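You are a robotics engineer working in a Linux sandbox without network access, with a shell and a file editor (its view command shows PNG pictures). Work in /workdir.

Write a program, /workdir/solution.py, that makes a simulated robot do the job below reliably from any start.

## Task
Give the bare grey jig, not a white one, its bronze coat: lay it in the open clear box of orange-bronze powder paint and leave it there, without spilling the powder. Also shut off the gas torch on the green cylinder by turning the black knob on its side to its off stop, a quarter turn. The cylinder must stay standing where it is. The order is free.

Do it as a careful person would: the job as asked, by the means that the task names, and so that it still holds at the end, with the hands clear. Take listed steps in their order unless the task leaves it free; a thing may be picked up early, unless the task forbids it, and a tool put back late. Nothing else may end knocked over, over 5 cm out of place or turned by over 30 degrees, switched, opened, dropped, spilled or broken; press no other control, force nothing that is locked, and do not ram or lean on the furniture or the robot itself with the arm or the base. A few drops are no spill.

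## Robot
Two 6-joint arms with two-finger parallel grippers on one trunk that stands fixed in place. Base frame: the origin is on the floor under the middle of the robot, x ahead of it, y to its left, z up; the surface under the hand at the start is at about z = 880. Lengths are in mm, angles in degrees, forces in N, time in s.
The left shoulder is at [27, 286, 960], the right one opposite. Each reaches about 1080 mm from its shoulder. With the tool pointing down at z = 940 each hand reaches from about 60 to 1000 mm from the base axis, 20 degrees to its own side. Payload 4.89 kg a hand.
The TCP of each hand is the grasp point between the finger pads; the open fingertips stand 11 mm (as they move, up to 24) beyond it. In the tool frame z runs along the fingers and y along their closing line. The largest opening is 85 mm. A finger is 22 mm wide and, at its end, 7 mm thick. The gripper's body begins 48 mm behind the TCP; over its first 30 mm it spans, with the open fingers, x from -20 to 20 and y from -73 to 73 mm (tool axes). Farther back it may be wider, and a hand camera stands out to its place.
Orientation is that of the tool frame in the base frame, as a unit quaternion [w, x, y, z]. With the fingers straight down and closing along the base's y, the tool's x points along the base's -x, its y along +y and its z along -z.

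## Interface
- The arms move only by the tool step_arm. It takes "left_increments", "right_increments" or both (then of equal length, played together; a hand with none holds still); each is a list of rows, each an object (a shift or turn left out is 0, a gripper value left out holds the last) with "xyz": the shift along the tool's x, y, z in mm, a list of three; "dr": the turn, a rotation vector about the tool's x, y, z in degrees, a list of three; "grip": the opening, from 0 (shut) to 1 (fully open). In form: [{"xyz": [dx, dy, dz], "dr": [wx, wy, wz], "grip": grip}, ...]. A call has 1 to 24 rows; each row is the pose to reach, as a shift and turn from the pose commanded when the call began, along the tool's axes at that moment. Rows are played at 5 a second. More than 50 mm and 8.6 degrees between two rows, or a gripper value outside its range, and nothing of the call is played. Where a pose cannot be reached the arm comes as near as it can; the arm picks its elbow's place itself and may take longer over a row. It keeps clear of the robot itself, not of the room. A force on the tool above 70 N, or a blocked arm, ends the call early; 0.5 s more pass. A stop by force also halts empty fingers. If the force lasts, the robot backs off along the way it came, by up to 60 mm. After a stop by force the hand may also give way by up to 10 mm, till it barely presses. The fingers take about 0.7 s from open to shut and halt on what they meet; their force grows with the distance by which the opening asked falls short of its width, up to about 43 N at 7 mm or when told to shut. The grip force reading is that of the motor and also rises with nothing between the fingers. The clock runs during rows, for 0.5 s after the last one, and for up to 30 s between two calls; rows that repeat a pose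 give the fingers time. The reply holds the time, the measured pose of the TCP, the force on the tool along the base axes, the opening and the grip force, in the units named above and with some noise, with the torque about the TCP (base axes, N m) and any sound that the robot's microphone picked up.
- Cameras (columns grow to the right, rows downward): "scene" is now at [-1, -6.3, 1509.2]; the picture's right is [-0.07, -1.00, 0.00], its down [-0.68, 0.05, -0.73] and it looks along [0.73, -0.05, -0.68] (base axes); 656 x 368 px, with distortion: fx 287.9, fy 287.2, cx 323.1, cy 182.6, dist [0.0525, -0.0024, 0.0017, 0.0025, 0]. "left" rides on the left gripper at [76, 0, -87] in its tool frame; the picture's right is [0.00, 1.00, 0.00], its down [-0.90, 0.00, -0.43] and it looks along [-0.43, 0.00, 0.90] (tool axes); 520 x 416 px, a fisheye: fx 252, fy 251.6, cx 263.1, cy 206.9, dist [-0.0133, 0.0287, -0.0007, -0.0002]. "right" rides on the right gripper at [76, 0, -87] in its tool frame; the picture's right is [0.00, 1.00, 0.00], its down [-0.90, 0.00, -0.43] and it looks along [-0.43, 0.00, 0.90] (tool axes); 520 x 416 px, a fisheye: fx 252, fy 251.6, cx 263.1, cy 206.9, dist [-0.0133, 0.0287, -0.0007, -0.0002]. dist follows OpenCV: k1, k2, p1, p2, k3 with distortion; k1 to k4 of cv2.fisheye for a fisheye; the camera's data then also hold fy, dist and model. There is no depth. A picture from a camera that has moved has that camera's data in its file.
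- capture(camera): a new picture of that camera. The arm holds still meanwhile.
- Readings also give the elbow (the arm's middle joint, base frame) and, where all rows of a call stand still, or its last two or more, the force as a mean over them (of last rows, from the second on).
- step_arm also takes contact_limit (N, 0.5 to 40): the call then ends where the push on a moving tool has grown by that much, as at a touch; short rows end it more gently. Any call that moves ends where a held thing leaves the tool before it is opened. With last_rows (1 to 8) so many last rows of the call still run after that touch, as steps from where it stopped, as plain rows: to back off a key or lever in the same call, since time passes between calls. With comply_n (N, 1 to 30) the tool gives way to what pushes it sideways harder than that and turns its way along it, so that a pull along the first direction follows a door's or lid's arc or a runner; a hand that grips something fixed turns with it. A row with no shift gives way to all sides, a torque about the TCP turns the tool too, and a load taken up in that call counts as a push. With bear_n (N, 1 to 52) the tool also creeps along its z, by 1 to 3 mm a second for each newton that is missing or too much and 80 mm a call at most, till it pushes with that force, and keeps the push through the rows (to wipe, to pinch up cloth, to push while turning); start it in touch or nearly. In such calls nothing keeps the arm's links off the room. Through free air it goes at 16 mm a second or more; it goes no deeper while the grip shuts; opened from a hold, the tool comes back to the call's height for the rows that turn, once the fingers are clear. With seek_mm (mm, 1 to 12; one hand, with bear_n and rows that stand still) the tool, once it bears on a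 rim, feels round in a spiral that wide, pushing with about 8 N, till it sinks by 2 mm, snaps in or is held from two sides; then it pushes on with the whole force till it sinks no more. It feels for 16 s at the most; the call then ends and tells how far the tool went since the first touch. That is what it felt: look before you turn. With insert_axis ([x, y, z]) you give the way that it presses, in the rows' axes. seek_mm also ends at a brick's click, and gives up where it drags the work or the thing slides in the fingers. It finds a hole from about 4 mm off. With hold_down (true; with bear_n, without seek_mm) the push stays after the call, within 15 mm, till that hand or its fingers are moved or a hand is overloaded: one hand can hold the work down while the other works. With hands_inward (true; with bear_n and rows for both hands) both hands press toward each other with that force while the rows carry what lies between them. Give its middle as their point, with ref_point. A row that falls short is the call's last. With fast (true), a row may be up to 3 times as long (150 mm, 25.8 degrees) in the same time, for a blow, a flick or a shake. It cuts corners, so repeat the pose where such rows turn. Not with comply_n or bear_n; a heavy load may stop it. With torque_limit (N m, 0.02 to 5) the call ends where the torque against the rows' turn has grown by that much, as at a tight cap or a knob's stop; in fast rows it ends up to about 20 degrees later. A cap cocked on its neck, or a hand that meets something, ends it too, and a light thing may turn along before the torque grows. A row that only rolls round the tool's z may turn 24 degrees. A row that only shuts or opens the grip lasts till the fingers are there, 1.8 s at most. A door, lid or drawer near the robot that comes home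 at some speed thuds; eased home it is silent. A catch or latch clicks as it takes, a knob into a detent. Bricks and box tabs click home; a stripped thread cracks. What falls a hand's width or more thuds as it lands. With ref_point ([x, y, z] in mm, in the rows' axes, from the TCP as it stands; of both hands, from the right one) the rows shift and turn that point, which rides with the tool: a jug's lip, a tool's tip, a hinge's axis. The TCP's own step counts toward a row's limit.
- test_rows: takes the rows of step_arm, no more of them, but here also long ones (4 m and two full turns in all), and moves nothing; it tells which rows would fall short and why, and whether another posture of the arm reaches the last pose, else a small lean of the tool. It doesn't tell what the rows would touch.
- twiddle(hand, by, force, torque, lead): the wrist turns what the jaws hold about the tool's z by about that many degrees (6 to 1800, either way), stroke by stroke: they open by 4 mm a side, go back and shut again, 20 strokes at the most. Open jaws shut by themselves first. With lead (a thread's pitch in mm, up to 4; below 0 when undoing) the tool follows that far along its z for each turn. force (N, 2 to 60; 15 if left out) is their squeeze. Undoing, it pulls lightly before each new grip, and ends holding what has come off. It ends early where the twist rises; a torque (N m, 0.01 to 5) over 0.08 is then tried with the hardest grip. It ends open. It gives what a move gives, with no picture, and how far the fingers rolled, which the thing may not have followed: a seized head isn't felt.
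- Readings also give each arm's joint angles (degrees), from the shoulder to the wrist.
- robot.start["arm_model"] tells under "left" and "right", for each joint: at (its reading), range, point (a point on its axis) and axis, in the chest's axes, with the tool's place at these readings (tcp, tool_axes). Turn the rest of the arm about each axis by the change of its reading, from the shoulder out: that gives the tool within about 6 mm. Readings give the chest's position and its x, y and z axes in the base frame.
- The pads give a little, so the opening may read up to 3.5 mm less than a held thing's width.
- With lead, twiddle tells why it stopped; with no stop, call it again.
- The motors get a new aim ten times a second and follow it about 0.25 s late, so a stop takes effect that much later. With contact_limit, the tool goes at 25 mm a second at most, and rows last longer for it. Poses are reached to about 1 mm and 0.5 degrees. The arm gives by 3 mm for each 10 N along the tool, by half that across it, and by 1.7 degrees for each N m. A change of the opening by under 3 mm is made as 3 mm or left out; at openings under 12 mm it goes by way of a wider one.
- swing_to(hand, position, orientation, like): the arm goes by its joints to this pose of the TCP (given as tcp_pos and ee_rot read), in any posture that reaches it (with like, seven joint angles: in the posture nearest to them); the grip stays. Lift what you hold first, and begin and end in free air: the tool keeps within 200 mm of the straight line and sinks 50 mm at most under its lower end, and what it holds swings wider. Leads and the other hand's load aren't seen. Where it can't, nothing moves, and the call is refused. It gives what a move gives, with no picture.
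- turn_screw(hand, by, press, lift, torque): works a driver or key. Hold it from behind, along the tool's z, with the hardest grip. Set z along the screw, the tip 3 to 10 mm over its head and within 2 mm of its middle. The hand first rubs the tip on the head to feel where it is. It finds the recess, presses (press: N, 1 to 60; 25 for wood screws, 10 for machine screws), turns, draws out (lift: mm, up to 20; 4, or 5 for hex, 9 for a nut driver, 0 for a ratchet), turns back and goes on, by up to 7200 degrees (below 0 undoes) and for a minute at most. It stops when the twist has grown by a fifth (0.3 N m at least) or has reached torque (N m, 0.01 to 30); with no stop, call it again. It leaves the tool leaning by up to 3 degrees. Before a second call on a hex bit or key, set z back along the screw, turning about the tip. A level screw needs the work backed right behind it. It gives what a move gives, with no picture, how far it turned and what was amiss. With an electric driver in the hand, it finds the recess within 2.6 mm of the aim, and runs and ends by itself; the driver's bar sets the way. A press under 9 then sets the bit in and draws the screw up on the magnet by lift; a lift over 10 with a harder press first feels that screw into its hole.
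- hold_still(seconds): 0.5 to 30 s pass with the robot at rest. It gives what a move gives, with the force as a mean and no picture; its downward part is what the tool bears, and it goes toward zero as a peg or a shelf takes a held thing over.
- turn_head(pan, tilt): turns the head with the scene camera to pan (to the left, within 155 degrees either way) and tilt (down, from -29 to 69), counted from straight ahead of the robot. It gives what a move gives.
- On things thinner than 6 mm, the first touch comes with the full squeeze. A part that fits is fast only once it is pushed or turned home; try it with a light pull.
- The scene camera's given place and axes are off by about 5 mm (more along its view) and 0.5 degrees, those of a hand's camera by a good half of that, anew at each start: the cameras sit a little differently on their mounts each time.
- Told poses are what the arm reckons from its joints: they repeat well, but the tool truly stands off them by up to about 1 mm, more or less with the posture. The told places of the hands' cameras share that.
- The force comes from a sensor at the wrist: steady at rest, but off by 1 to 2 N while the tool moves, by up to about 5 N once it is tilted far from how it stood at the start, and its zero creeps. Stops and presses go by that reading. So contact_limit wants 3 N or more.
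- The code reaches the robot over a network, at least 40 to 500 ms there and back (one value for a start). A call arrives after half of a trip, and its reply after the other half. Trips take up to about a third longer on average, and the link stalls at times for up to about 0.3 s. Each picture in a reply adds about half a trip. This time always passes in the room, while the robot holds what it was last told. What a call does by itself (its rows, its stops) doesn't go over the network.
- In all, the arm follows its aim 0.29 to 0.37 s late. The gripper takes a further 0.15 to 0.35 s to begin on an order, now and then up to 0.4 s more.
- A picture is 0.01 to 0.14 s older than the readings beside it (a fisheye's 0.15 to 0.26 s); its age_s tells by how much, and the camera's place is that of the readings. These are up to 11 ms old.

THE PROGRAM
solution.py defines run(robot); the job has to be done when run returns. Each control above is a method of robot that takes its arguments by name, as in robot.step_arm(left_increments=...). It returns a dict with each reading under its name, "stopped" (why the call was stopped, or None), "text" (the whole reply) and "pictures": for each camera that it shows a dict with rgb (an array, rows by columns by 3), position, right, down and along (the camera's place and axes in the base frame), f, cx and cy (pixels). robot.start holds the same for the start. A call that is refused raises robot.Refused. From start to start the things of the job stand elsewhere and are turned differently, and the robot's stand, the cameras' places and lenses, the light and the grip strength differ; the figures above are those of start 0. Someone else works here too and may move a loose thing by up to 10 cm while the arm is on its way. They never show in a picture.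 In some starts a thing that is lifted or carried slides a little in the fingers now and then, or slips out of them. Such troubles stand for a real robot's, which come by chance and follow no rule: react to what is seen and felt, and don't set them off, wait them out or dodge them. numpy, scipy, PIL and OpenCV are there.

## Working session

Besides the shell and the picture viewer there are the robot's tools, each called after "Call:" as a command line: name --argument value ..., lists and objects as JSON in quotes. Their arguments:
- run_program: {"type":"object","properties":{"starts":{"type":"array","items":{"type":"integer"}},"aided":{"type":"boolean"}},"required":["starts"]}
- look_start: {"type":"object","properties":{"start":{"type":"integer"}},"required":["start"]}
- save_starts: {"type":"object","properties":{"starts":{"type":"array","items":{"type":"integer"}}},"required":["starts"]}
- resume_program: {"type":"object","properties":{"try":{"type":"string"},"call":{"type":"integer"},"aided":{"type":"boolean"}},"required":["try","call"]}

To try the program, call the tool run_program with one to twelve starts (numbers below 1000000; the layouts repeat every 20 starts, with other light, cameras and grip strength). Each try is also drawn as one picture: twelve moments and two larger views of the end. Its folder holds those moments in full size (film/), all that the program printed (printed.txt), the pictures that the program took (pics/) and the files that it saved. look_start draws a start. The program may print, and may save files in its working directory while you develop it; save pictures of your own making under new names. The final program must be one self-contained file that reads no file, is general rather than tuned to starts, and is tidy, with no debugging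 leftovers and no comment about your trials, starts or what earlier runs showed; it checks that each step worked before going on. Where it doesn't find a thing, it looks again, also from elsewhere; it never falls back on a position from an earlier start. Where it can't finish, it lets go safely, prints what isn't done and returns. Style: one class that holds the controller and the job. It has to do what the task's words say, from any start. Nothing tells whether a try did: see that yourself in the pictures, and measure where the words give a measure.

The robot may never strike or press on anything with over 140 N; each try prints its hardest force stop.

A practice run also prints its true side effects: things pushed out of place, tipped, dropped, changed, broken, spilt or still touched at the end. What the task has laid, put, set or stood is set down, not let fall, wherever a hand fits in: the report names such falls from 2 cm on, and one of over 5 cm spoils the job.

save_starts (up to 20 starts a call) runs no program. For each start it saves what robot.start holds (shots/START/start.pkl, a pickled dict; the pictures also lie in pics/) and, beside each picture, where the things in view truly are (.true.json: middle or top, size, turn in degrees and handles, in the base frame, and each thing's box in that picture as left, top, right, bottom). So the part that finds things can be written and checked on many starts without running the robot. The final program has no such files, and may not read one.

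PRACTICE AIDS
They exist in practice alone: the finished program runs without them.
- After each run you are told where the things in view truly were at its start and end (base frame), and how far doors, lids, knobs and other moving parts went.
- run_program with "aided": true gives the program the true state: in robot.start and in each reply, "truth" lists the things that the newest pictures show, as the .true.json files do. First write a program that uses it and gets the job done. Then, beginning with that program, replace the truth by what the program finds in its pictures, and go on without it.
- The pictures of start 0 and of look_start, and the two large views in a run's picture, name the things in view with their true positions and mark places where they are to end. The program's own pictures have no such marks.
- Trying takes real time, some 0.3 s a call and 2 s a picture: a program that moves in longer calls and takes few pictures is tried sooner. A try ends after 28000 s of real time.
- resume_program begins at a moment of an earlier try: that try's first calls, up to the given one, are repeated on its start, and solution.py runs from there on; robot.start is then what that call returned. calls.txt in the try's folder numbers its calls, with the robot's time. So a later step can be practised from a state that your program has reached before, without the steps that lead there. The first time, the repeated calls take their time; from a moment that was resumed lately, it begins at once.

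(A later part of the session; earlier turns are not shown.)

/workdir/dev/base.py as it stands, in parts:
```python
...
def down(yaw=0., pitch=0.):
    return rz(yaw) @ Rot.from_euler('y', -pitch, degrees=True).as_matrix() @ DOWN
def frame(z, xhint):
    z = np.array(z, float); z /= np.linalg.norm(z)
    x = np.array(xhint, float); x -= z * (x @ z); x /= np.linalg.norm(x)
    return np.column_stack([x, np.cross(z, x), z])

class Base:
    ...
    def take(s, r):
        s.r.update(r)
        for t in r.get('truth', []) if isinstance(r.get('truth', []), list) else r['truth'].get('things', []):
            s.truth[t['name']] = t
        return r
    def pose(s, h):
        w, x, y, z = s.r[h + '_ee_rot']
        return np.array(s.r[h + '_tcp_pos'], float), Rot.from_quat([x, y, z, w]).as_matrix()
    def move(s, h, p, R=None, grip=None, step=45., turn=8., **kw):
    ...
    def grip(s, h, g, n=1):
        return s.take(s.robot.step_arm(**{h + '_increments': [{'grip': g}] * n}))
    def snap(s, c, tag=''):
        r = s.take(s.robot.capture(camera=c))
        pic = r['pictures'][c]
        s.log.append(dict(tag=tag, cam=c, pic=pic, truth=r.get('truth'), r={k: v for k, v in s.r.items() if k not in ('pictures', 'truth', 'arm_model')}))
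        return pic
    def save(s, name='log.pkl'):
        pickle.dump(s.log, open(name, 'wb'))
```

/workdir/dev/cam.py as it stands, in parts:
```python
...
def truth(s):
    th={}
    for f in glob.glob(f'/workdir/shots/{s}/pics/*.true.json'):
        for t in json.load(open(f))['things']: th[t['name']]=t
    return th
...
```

View /workdir/runs/002_start0/film.png

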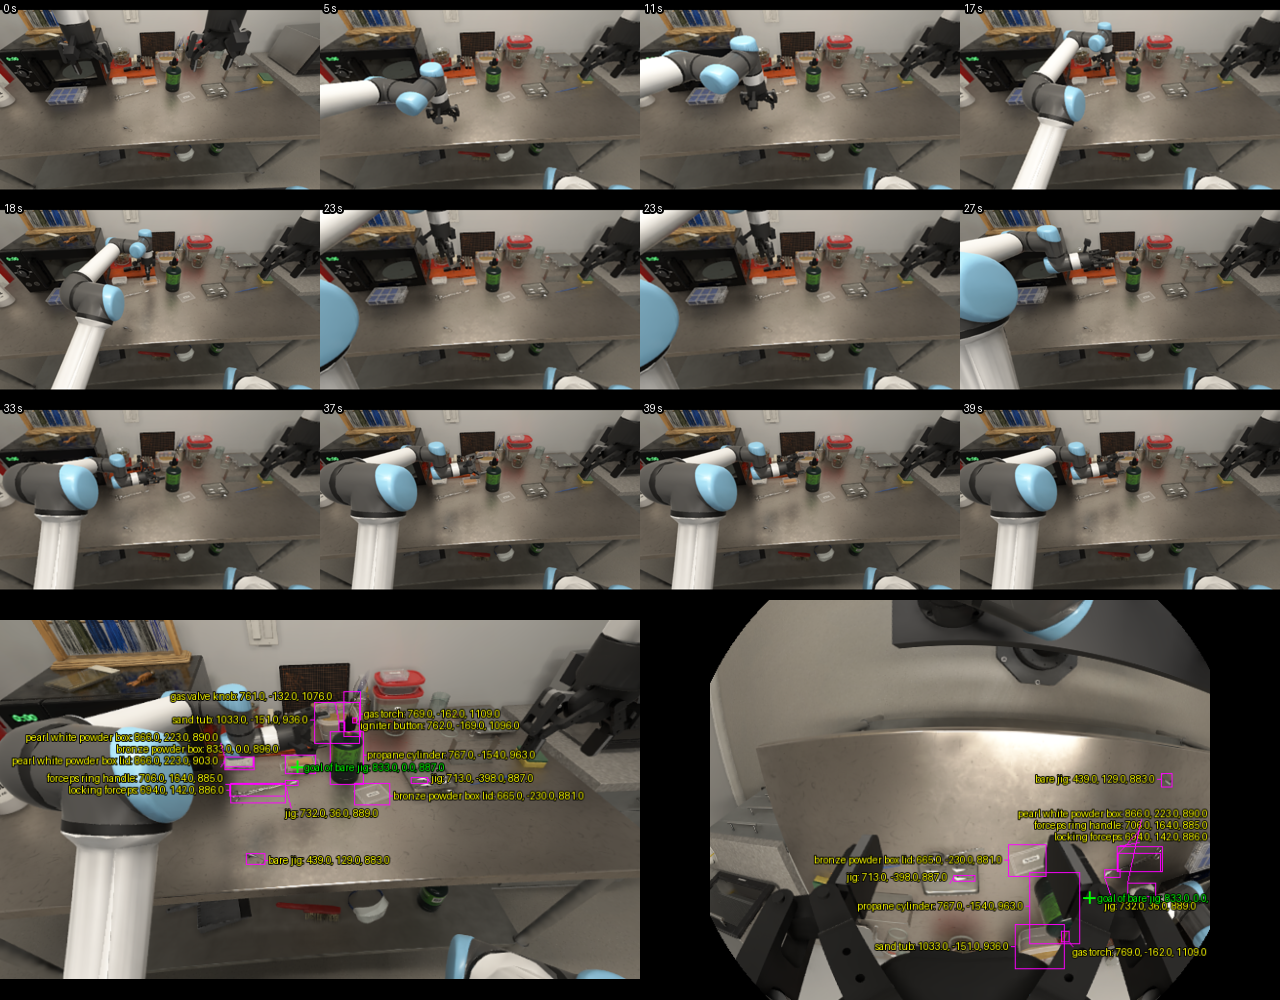

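```bash
cd /workdir; ls -R runs/002_start0 | head -90; head -c 2500 runs/002_start0/printed.txt; cat runs/002_start0/calls.txt | cut -c1-200 | head
```

```text
runs/002_start0:
calls.txt
film
film.png
log.pkl
pics
printed.txt
solution.py

runs/002_start0/film:
00_0s.png
01_5s.png
02_11s.png
03_17s.png
04_18s.png
05_23s.png
06_23s.png
07_27s.png
08_33s.png
09_37s.png
10_39s.png
11_39s.png

runs/002_start0/pics:
000_left.json
000_left.png
000_right.json
000_right.png
000_scene.json
000_scene.png
003_left.json
003_left.png
006_left.json
006_left.png
008_left.json
008_left.png
010_left.json
010_left.png
014_left.json
014_left.png
016_left.json
016_left.png
019_left.json
019_left.png
020_scene.json
020_scene.png
025_left.json
025_left.png
026_scene.json
026_scene.png
028_left.json
028_left.png
030_left.json
030_left.png
032_left.json
032_left.png
035_left.json
035_left.png
038_left.json
038_left.png
039_scene.json
039_scene.png
041_left.json
041_left.png
042_scene.json
042_scene.png
/workdir/runs/002_start0 ['Refused', 'start']
[{'name': 'bare jig', 'centre': [439.0, 129.0, 883.0], 'size': [54.0, 10.0, 20.0], 'yaw': 63.0, 'tilt': 84, 'foot_top_z': [875.0, 892.0]}, {'name': 'bronze powder box', 'centre': [833.0, 0.0, 896.0], 'size': [98.0, 73.0, 32.0], 'yaw': -81.0, 'tilt': 0, 'foot_top_z': [880.0, 912.0]}, {'name': 'gas valve knob', 'centre': [761.0, -132.0, 1076.0], 'handles': [[760.0, -131.0, 1076.0]], 'moves': 'turns', 'axis': [-0.26, 0.97, 0.0], 'pivot': [762.0, -137.0, 1076.0], 'now': 90.0, 'shut_open': [0.0, 180.0]}, {'name': 'locking forceps', 'centre': [694.0, 142.0, 886.0], 'size': [182.0, 31.0, 5.0], 'yaw': -76.0, 'tilt': 3, 'foot_top_z': [879.0, 893.0]}]
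t: 1.9
left_tcp_pos: [435.0, 189.2, 1246.1]
left_ee_rot: [0.001, 0.001, 1.0, 0.0]
left_ft_force: [0.1, -0.5, -0.5]
left_ft_torque: [0.07, 0.03, 0.01]
left_gripper_width: 85.3
left_gripper_force: 0.1
left_joint angles: [13.9, -7.8, 0.0, 82.0, 74.2, 90.1, 13.8]
left_elbow: [1.9, 426.9, 1381.0]
right_tcp_pos: [349.4, -399.6, 1250.1]
right_ee_rot: [0.001, 0.0, 1.0, 0.004]
right_ft_force: [-0.1, 0.1, 0.1]
right_ft_torque: [-0.02, -0.02, -0.01]
right_gripper_width: 85.3
right_gripper_force: 0.1
right_joint angles: [-23.9, -28.4, 0.0, 94.6, 66.1, 89.6, -23.9]
right_elbow: [-122.1, -331.9, 1334.2]
right joints allow a turn about the tool's z of: [190.0, -150.0]
chest position: [-0.1, 0.2, 959.9]
chest axes: [[1.0, 0.0, 0.0], [0.0, 1.0, 0.0], [0.0, 0.0, 1.0]]
head pan, tilt: [-4.3, 43.2]
{'stopped': <class 'NoneType'>, 'text': <class 'str'>, 't': <class 'float'>, 'left_tcp_pos': <class 'list'>, 'left_ee_rot': <class 'list'>, 'left_ft_force': <class 'list'>, 'left_ft_torque': <class 'list'>, 'left_gripper_width': <class 'float'>, 'left_gripper_force': <class 'float'>, 'left_joint angles': <class 'list'>, 'left_elbow': <class 'list'>, 'right_tcp_pos': <class 'list'>, 'right_ee_rot': <class 'list'>, 'right_ft_force': <class 'list'>, 'right_ft_torque': <class 'list'>, 'right_gripper_width': <class 'float'>, 'right_gripper_force': <class 'float'>, 'right_joint angles': <class 'list'>, 'right_elbow': <class 'list'>, "right joints allow a turn about the tool's z of": <class 'list'>, 'chest position': <class 'list'>, 'chest axes': <class 'list'>, 'head pan, tilt': <class 'list'>, 'truth': <class 'list'>, 'pictures': <class 'dict'>}
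dict_keys([])
[438.4, 128.9, 1049.8] [ 362.1  128.9 1135.9] 0.215 3.7
[439.1, 128.8, 959.8] [ 362.7  128.8 1046.6] 0.209 5.1
[439.3, 128.8, 915.5] [ 362.8  128.71 1.9 s step_arm
2 3.7 s step_arm
3 3.9 s capture
4 5.1 s step_arm
5 5.2 s capture
6 6.3 s step_arm
7 6.4 s capture
8 8.9 s step_arm
9 9.0 s capture
10 11.4 s step_arm
```

```bash
cd /workdir; cat > dev/mont.py <<'E'
import sys
from PIL import Image, ImageDraw
def mont(files,out,cols=2,scale=1.8):
    ims=[Image.open(f).convert('RGB') if isinstance(f,str) else Image.fromarray(f) for f in files]
    ims=[i.resize((int(i.width*scale),int(i.height*scale)),Image.LANCZOS) for i in ims]
    for f,i in zip(files,ims):
        if isinstance(f,str): ImageDraw.Draw(i).text((3,3),f[-30:],fill=(255,255,0))
    w=max(i.width for i in ims); h=max(i.height for i in ims)
    M=Image.new('RGB',(w*cols,h*((len(ims)+cols-1)//cols)))
    for k,i in enumerate(ims): M.paste(i,((k%cols)*w,(k//cols)*h))
    M.save(out)
if __name__=='__main__':
    mont(sys.argv[4:],sys.argv[1],int(sys.argv[2]),float(sys.argv[3]))
E
P=runs/002_start0/pics; python3 dev/mont.py pics/a.png 2 1.7 $P/003_left.png $P/006_left.png $P/008_left.png $P/010_left.png;  python3 dev/mont.py pics/b.png 2 1.7 $P/014_left.png $P/016_left.png $P/019_left.png $P/025_left.png; python3 dev/mont.py pics/c.png 3 1.25 $P/028_left.png $P/030_left.png $P/032_left.png $P/035_left.png $P/038_left.png $P/041_left.png
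```

```text
(no output)
```

View /workdir/pics/a.png

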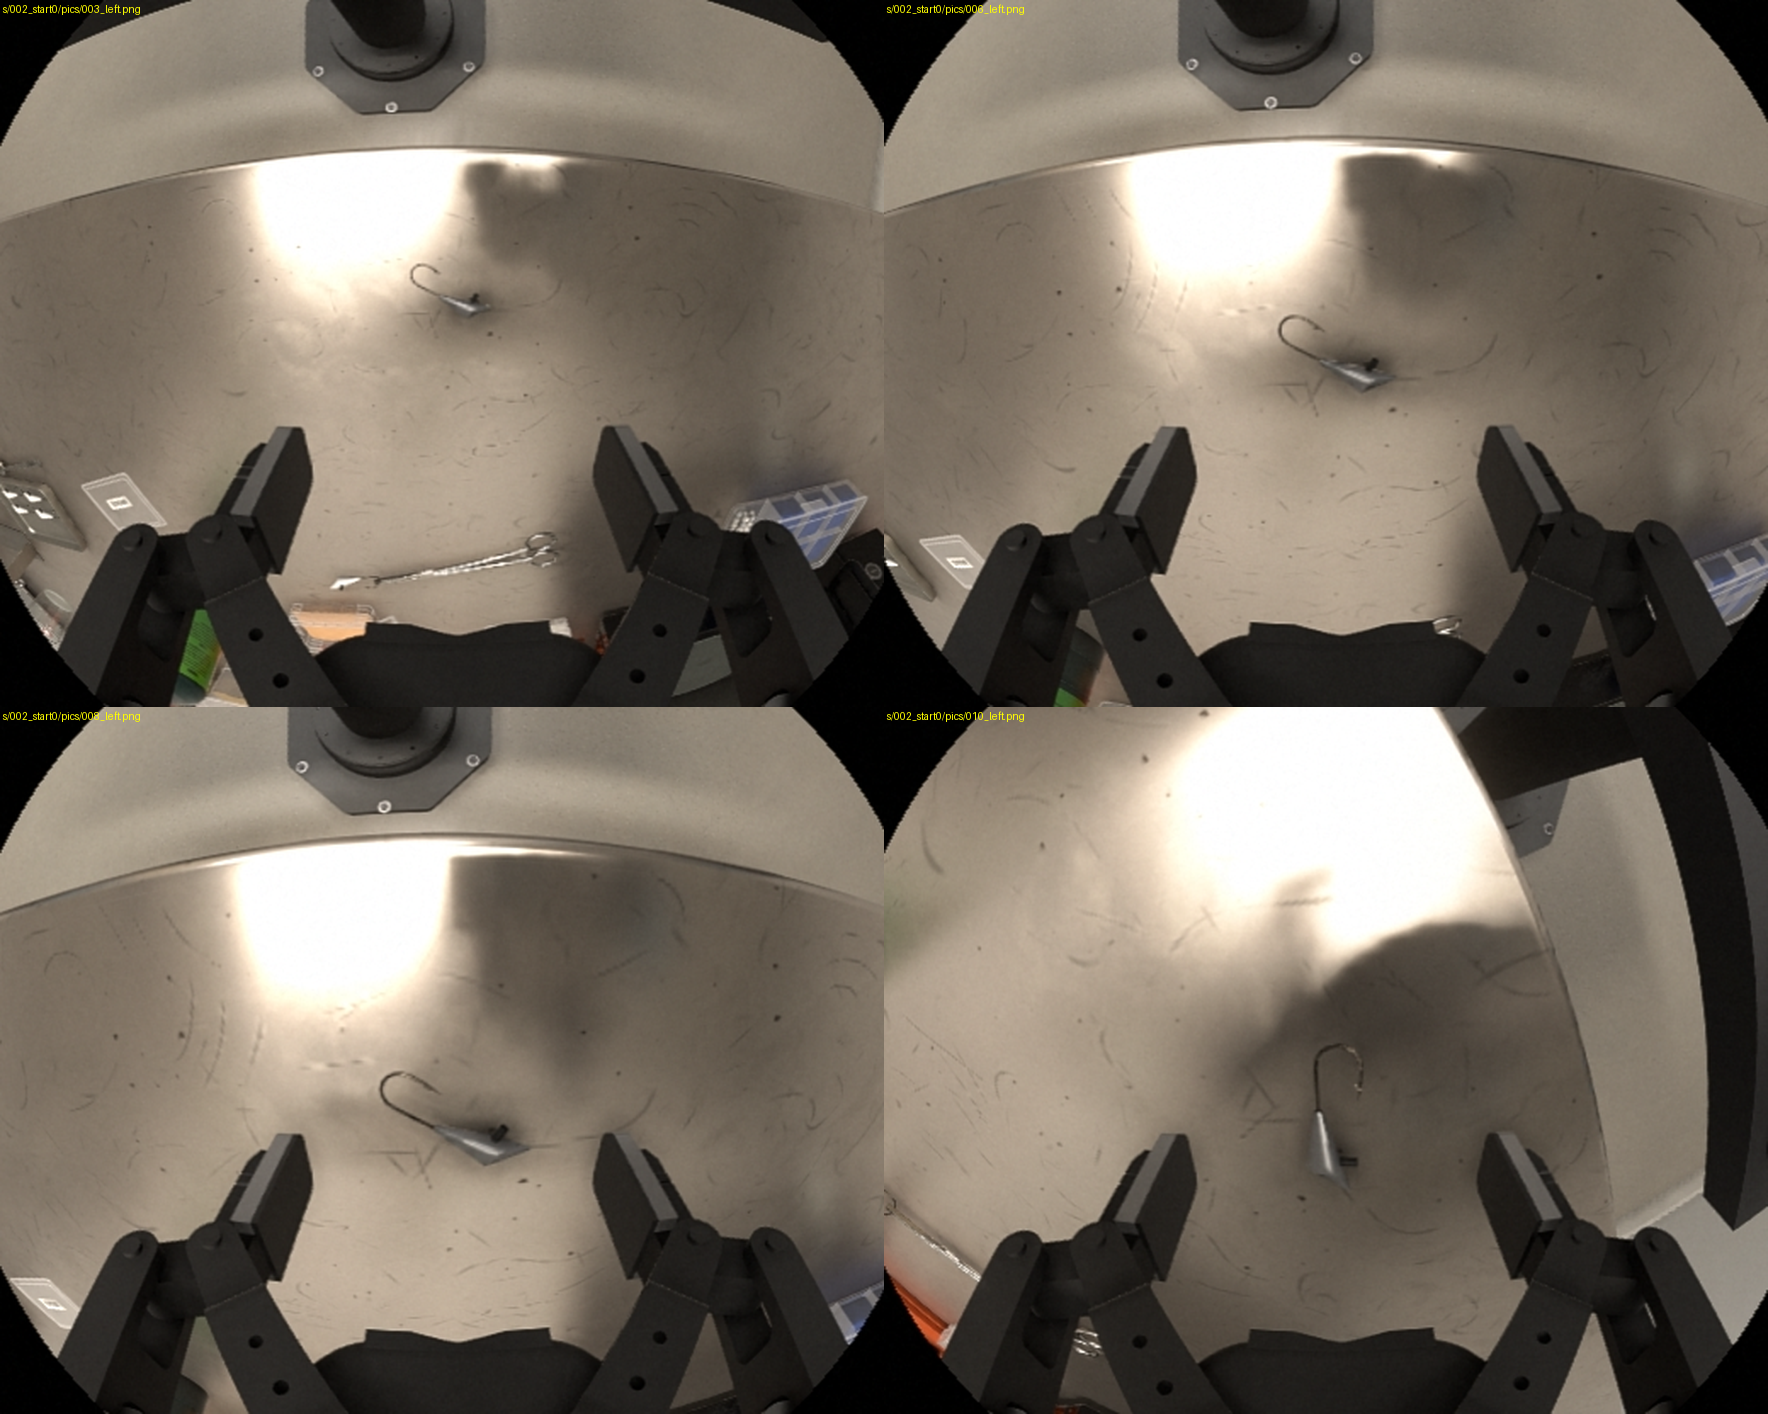

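View /workdir/pics/b.png

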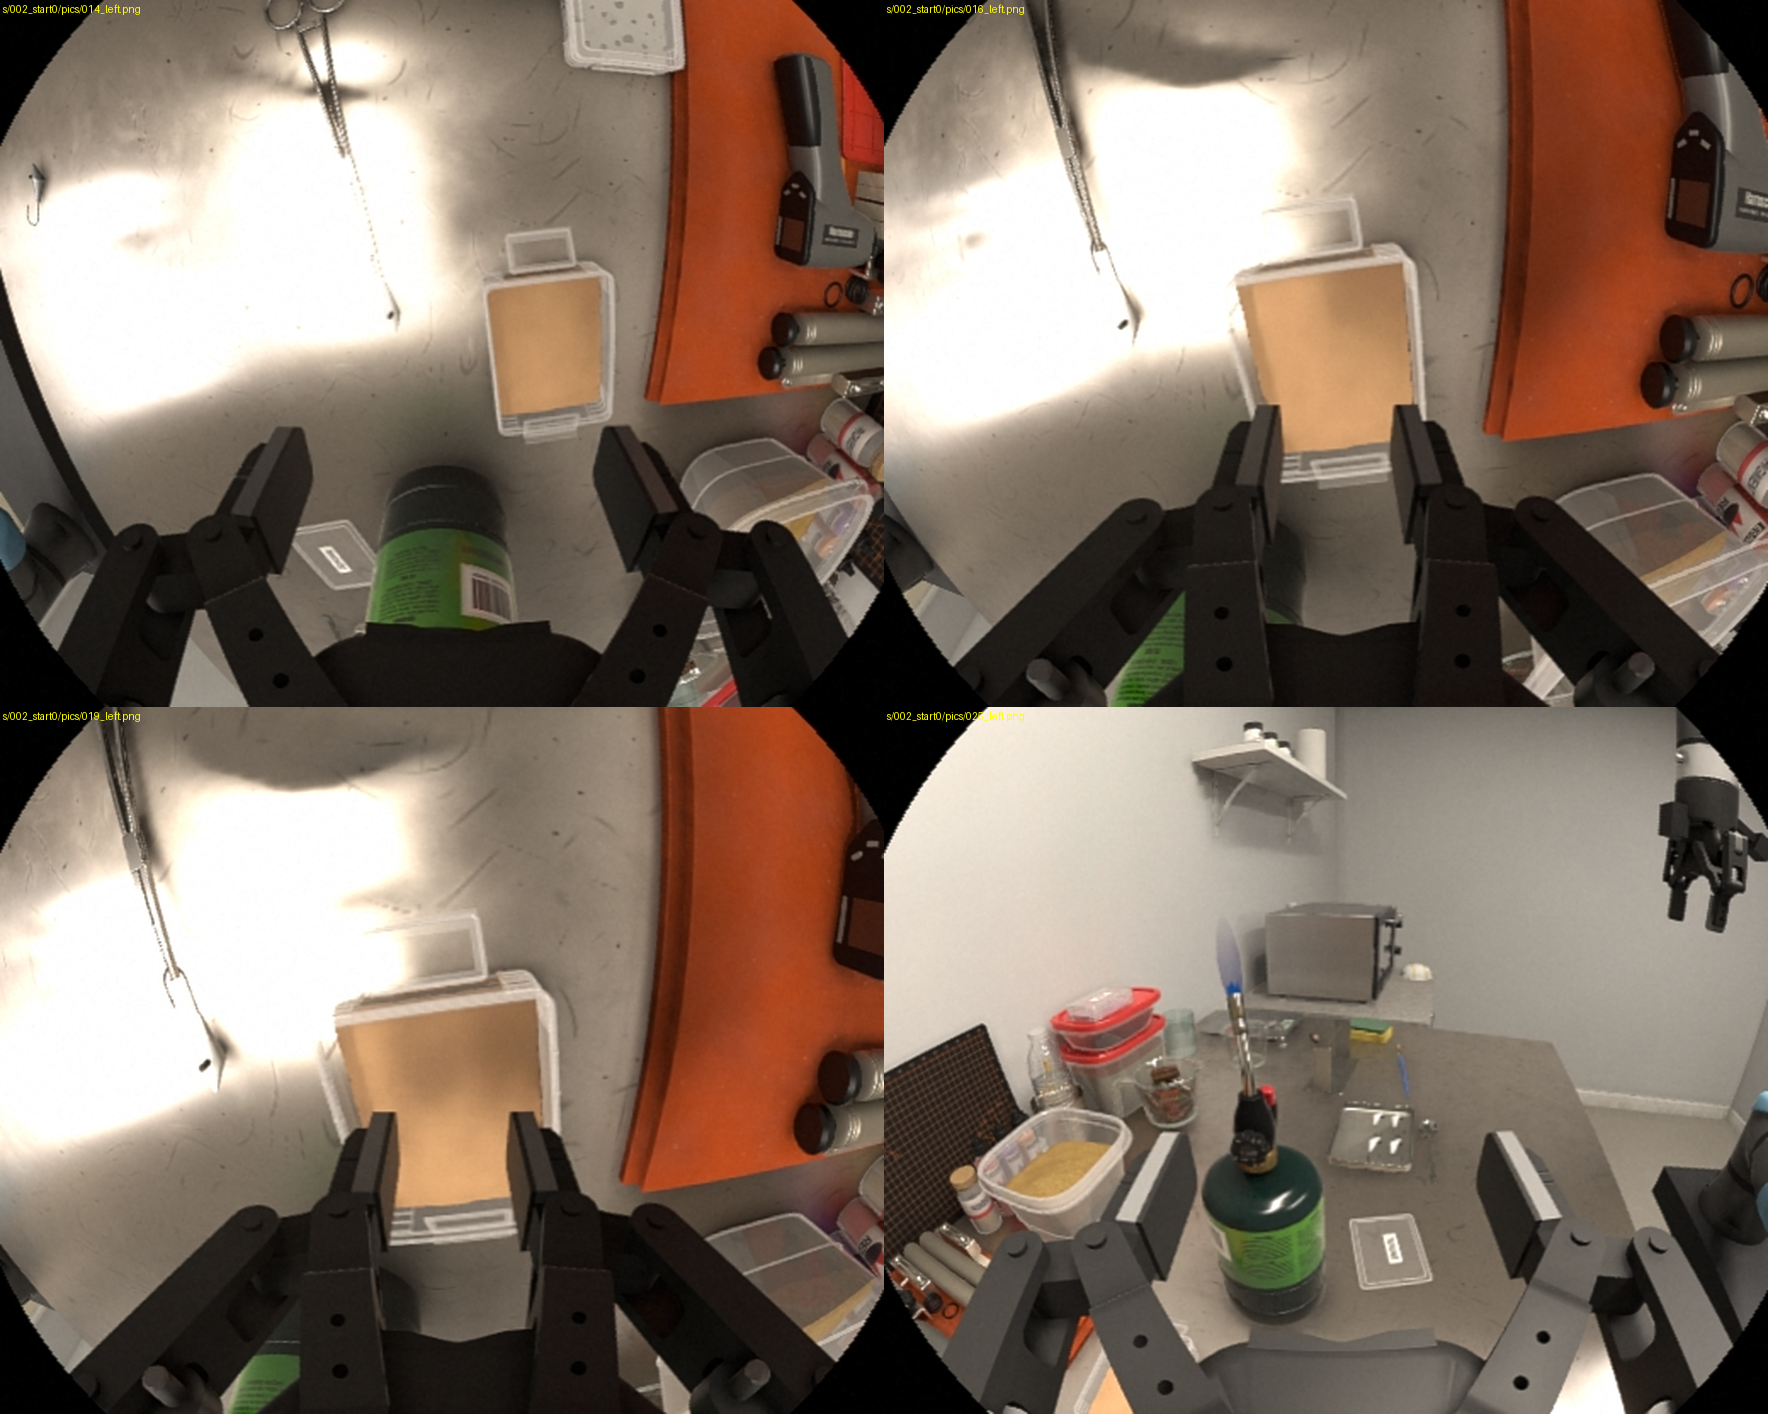

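View /workdir/pics/c.png

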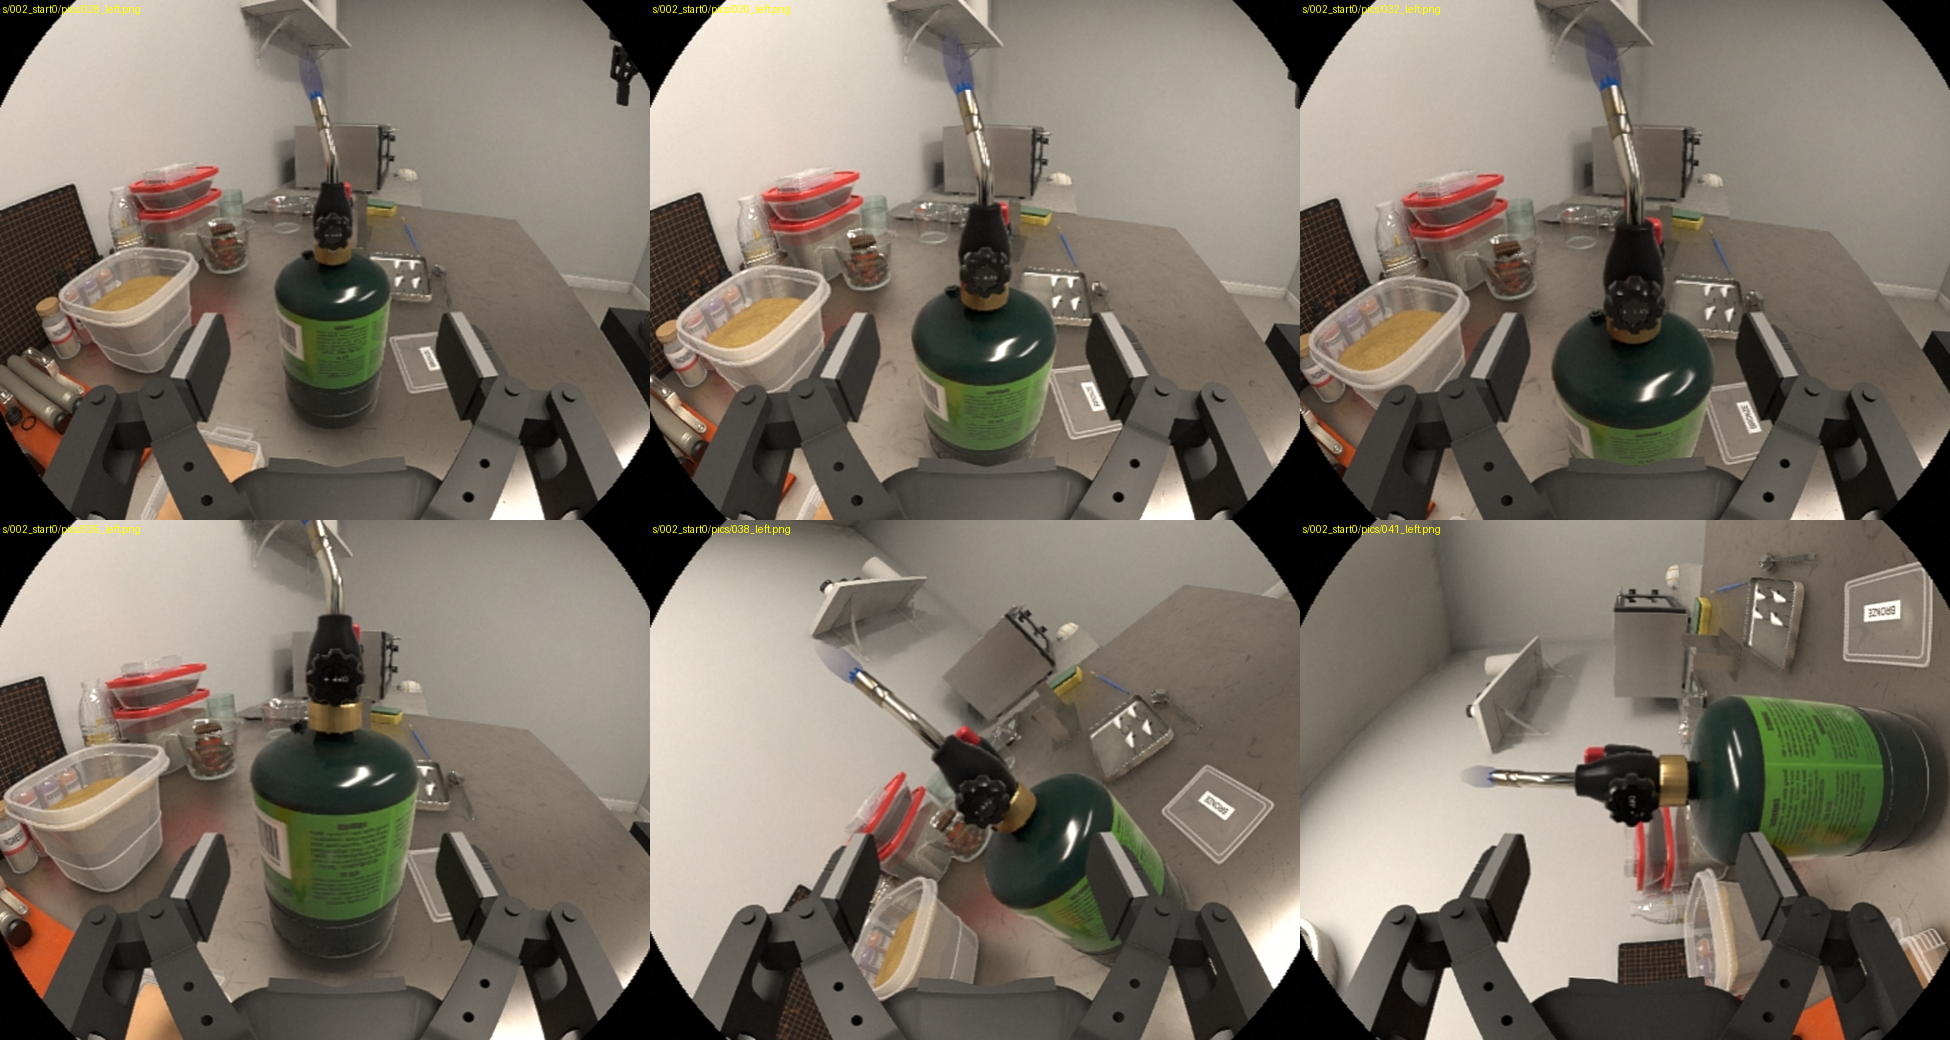

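```bash
cd /workdir; cat > dev/e2.py <<'E'
def run(robot):
    b = Base(robot)
    J = np.array(b.truth['bare jig']['centre']); jy = b.truth['bare jig']['yaw']
    B = np.array(b.truth['bronze powder box']['centre']); by = b.truth['bronze powder box']['yaw']
    K = np.array(b.truth['gas valve knob']['centre']); ax = np.array(b.truth['gas valve knob']['axis']); ax /= np.linalg.norm(ax)
    def show(tag):
        r = b.r; print(tag, r['t'], r['left_tcp_pos'], 'F', r['left_ft_force'], 'T', r['left_ft_torque'], 'w', r['left_gripper_width'], r['left_gripper_force'], r['stopped'], [l for l in r['text'].split('\n') if 'sound' in l or 'hear' in l], b.truth['gas valve knob']['now'])
    b.move('right', [350, -400, 1250])
    side = np.cross(ax, [0, 0, 1])
    b.move('left', [450, 0, 1150], down(0, 40)); b.snap('left', 'side')
    b.move('left', K - side * 130 + [0, 0, 0], down(15, 60)); b.snap('left', 'side'); print(b.r['left_joint angles'])
    b.move('left', K - side * 90 + [0, 0, -45], down(15, 65)); b.snap('left', 'side'); print(b.r['left_joint angles'])
    b.move('left', [520, 30, 1180], down(-30, 30))
    Rk = frame(-ax, [0, 0, 1])
    q = Rot.from_matrix(Rk).as_quat()
    r = b.take(robot.swing_to(hand='left', position=(K + ax * 130 + [-60, 0, 100]).tolist(), orientation=[q[3], q[0], q[1], q[2]], like=[15, 35, 0, 60, 10, -31, 0]))
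    b.move('left', K + ax * 60, Rk, grip=0.55); show('pre'); b.snap('left', 'k')
    b.move('left', K + ax * 18, Rk, step=15); b.move('left', K + ax * 18, Rk); show('at'); b.snap('left', 'k'); b.snap('scene')
    for w in (36, 32, 28, 24):
        b.grip('left', w / 85); show('grip %d' % w)
    b.snap('left', 'k')
    for i in range(7):
        rows = [{'dr': [0, 0, a]} for a in (3, 6, 9, 12, 15)]
        r = b.take(robot.step_arm(left_increments=rows, torque_limit=0.25)); b.snap('left', 'turn'); show('turn %d' % i); print(r['stopped'], b.r['left_joint angles'], b.truth.get('propane cylinder'))
        if r['stopped']: print(r['text']); break
    b.grip('left', 0.55); show('open')
    b.move('left', K + ax * 80); b.snap('left', 'k'); show('back')
    b.move('left', K + ax * 100, Rk); b.snap('left', 'k')
    b.move('left', K + ax * 130 + [-60, 0, 100], Rk)
    q = Rot.from_matrix(down()).as_quat()
    r = b.take(robot.swing_to(hand='left', position=[500, 150, 1150], orientation=[q[3], q[0], q[1], q[2]], like=[15, 0, 0, 85, 80, 90, 15]))
    u = np.array([np.cos(np.radians(jy)), np.sin(np.radians(jy)), 0]); 
    G = J + u * 12 + np.array([-u[1], u[0], 0]) * 3
    b.move('left', [G[0], G[1], 930], down(jy), grip=0.4); b.snap('left', 'jig'); show('above')
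    b.move('left', [G[0], G[1], 895], down(jy), step=5, contact_limit=4); show('touch'); print(b.r['text'])
    p, _ = b.pose('left'); b.move('left', p + [0, 0, 2.5]); show('up'); b.snap('left', 'jig')
    b.grip('left', 0, 2); show('shut'); b.snap('left', 'jig')
    b.move('left', [G[0], G[1], 960], step=15); show('lift'); b.snap('left', 'jig'); print(b.truth['bare jig'])
    ty = by + 180 if by < 0 else by
    ty = by
    v = np.array([np.cos(np.radians(ty)), np.sin(np.radians(ty)), 0])
    T = B + v * 12
    b.move('left', [600, 100, 960], down(ty)); show('carry')
    b.move('left', [T[0], T[1], 960], down(ty)); show('over'); b.snap('left', 'box')
    for z in (935, 925, 920, 915, 910, 906, 902):
        r = b.move('left', [T[0], T[1], z], step=3, contact_limit=3); show('down'); b.snap('left', 'box'); print(b.truth['bare jig'])
        if r['stopped']: break
    b.grip('left', 0.3); show('open'); b.snap('left', 'box')
    b.move('left', [T[0], T[1], 980], step=15); b.snap('left', 'box'); print(b.truth['bare jig'])
    b.move('left', [600, 150, 1100]); b.snap('scene')
    b.save()
E
cat dev/base.py dev/e2.py > solution.py
```

```text
(no output)
```

Call:
run_program --starts '[0]' --aided true

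```text
start 0: the program ran to its end; ended at 82 s after 71 calls; force stops 0; side effects: none; picture: runs/003_start0/film.png
truly, at the start (base frame, mm): bare jig middle [439.0, 129.0, 883.0], turned 63.0 degrees; bronze powder box middle [833.0, 0.0, 896.0], turned -81.0 degrees; gas valve knob middle [761.0, -132.0, 1076.0], turned to 90.0 degrees (shut 0.0, open 180.0); locking forceps middle [694.0, 142.0, 886.0], turned -76.0 degrees
truly, at the end (base frame, mm): bare jig middle [830.0, 2.0, 894.0], turned -65.0 degrees; bronze powder box middle [833.0, 0.0, 896.0], turned -81.0 degrees; gas valve knob middle [762.0, -131.0, 1076.0], turned to -0.0 degrees (shut 0.0, open 180.0); locking forceps middle [694.0, 142.0, 886.0], turned -76.0 degrees; forceps ring handle middle [706.0, 164.0, 885.0], turned to 0.0 degrees (shut 0.0, open 24.0); jig middle [732.0, 36.0, 889.0], turned -76.0 degrees; powder box latch middle [823.0, 65.0, 891.0], turned to 115.0 degrees (shut 0.0, open 115.0); powder box latch middle [870.0, 173.0, 902.0], turned to -0.0 degrees (shut 0.0, open 115.0); pearl white powder box lid middle [866.0, 223.0, 903.0], turned -86.0 degrees; gas torch middle [770.0, -161.0, 1109.0], turned -76.0 degrees; pearl white powder box middle [866.0, 223.0, 890.0], turned -86.0 degrees; igniter button middle [763.0, -168.0, 1096.0], slid to -0.0 (shut 0.0, open 5.0); bead string middle [685.0, 435.0, 896.0], turned -89.0 degrees; bead string middle [685.0, 431.0, 888.0], turned -89.0 degrees; bead string middle [686.0, 444.0, 896.0], turned -89.0 degrees; propane cylinder middle [768.0, -153.0, 963.0], turned -76.0 degrees
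truly, parts that move: gas valve knob turns from 0 (shut) to 180 (open) degrees: 90 at the start, -0 to 90 on the way, -0 at the end; igniter button slides from 0 (shut) to 5 (open) mm: -0 at the start, -0 to -0 on the way, -0 at the end; forceps ring handle turns from 0 (shut) to 24 (open) degrees: 0 at the start, 0 to 0 on the way, 0 at the end; powder box latch turns from 0 (shut) to 115 (open) degrees: 115 at the start, -0 to 115 on the way, 115 at the end; powder box latch turns from 0 (shut) to 115 (open) degrees: -0 at the start, -0 to -0 on the way, -0 at the end; powder box latch turns from 0 (shut) to 115 (open) degrees: -0 at the start, -0 to -0 on the way, -0 at the end; injector plunger slides from 0 (shut) to 125 (open) mm: -0 at the start, -0 to -0 on the way, -0 at the end; powder box latch turns from 0 (shut) to 115 (open) degrees: 115 at the start, 115 to 115 on the way, 115 at the end
e [] -0.0
shut 56.2 [442.3, 141.1, 905.6] F [0.7, -0.2, 0.5] T [0.01, 0.11, -0.01] w 17.2 42.6 None [] -0.0
lift 58.0 [441.3, 141.5, 960.1] F [-0.4, 0.0, -0.5] T [0.0, -0.05, -0.02] w 17.2 43.3 None [] -0.0
{'name': 'bare jig', 'centre': [435.0, 130.0, 938.0], 'size': [54.0, 10.0, 20.0], 'yaw': 70.0, 'tilt': 85, 'foot_top_z': [930.0, 946.0]}
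carry 62.6 [600.7, 100.2, 960.1] F [-0.5, 0.9, 0.1] T [-0.15, -0.06, -0.01] w 17.2 42.6 None [] -0.0
over 64.7 [833.9, -11.8, 960.4] F [-1.2, -0.1, 0.4] T [-0.01, -0.16, 0.0] w 9.2 43.0 None [] -0.0
down 67.4 [834.8, -12.0, 934.6] F [-0.5, -0.8, 0.3] T [0.11, -0.05, 0.01] w 9.2 42.3 None [] -0.0
{'name': 'bare jig', 'centre': [829.0, 3.0, 924.0], 'size': [54.0, 10.0, 20.0], 'yaw': -70.0, 'tilt': 24, 'foot_top_z': [906.0, 943.0]}
down 69.2 [835.5, -12.0, 925.1] F [-0.2, -0.1, 0.5] T [-0.01, -0.01, 0.01] w 9.2 42.8 None [] -0.0
{'name': 'bare jig', 'centre': [830.0, 3.0, 915.0], 'size': [54.0, 10.0, 20.0], 'yaw': -70.0, 'tilt': 23, 'foot_top_z': [896.0, 934.0]}
down 70.6 [834.5, -12.0, 920.2] F [-0.3, 0.3, 0.7] T [-0.04, -0.04, 0.0] w 9.2 43.2 None [] -0.0
{'name': 'bare jig', 'centre': [829.0, 3.0, 910.0], 'size': [54.0, 10.0, 20.0], 'yaw': -70.0, 'tilt': 23, 'foot_top_z': [891.0, 929.0]}
down 72.0 [834.4, -11.9, 915.2] F [-0.6, -0.8, 0.5] T [0.11, -0.09, 0.01] w 9.2 42.6 None [] -0.0
{'name': 'bare jig', 'centre': [829.0, 3.0, 905.0], 'size': [54.0, 10.0, 20.0], 'yaw': -70.0, 'tilt': 23, 'foot_top_z': [886.0, 924.0]}
down 73.4 [835.3, -10.9, 910.2] F [-0.1, 0.1, 1.2] T [-0.03, -0.01, 0.0] w 9.2 43.3 None [] -0.0
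{'name': 'bare jig', 'centre': [830.0, 4.0, 900.0], 'size': [54.0, 10.0, 20.0], 'yaw': -70.0, 'tilt': 23, 'foot_top_z': [881.0, 919.0]}
STOP stopped in row 2 (left hand): the force on the tool changed by as much as was asked; the commanded pose now lies on the row's line, as far along as the tool got
down 74.8 [835.0, -11.7, 908.1] F [-0.8, 0.3, 0.9] T [-0.04, -0.1, 0.01] w 9.2 42.9 stopped in row 2 (left hand): the force on the tool changed by as much as was asked; the commanded pose now lies on the row's line, as far along as the tool got [] -0.0
{'name': 'bare jig', 'centre': [829.0, 3.0, 898.0], 'size': [54.0, 10.0, 20.0], 'yaw': -70.0, 'tilt': 23, 'foot_top_z': [879.0, 917.0]}
open 76.4 [834.9, -11.7, 908.4] F [-0.6, 0.2, 0.5] T [-0.05, -0.08, 0.0] w 25.6 0.0 None [] -0.0
{'name': 'bare jig', 'centre': [830.0, 2.0, 894.0], 'size': [54.0, 10.0, 20.0], 'yaw': -64.0, 'tilt': 38, 'foot_top_z': [881.0, 907.0]}
```

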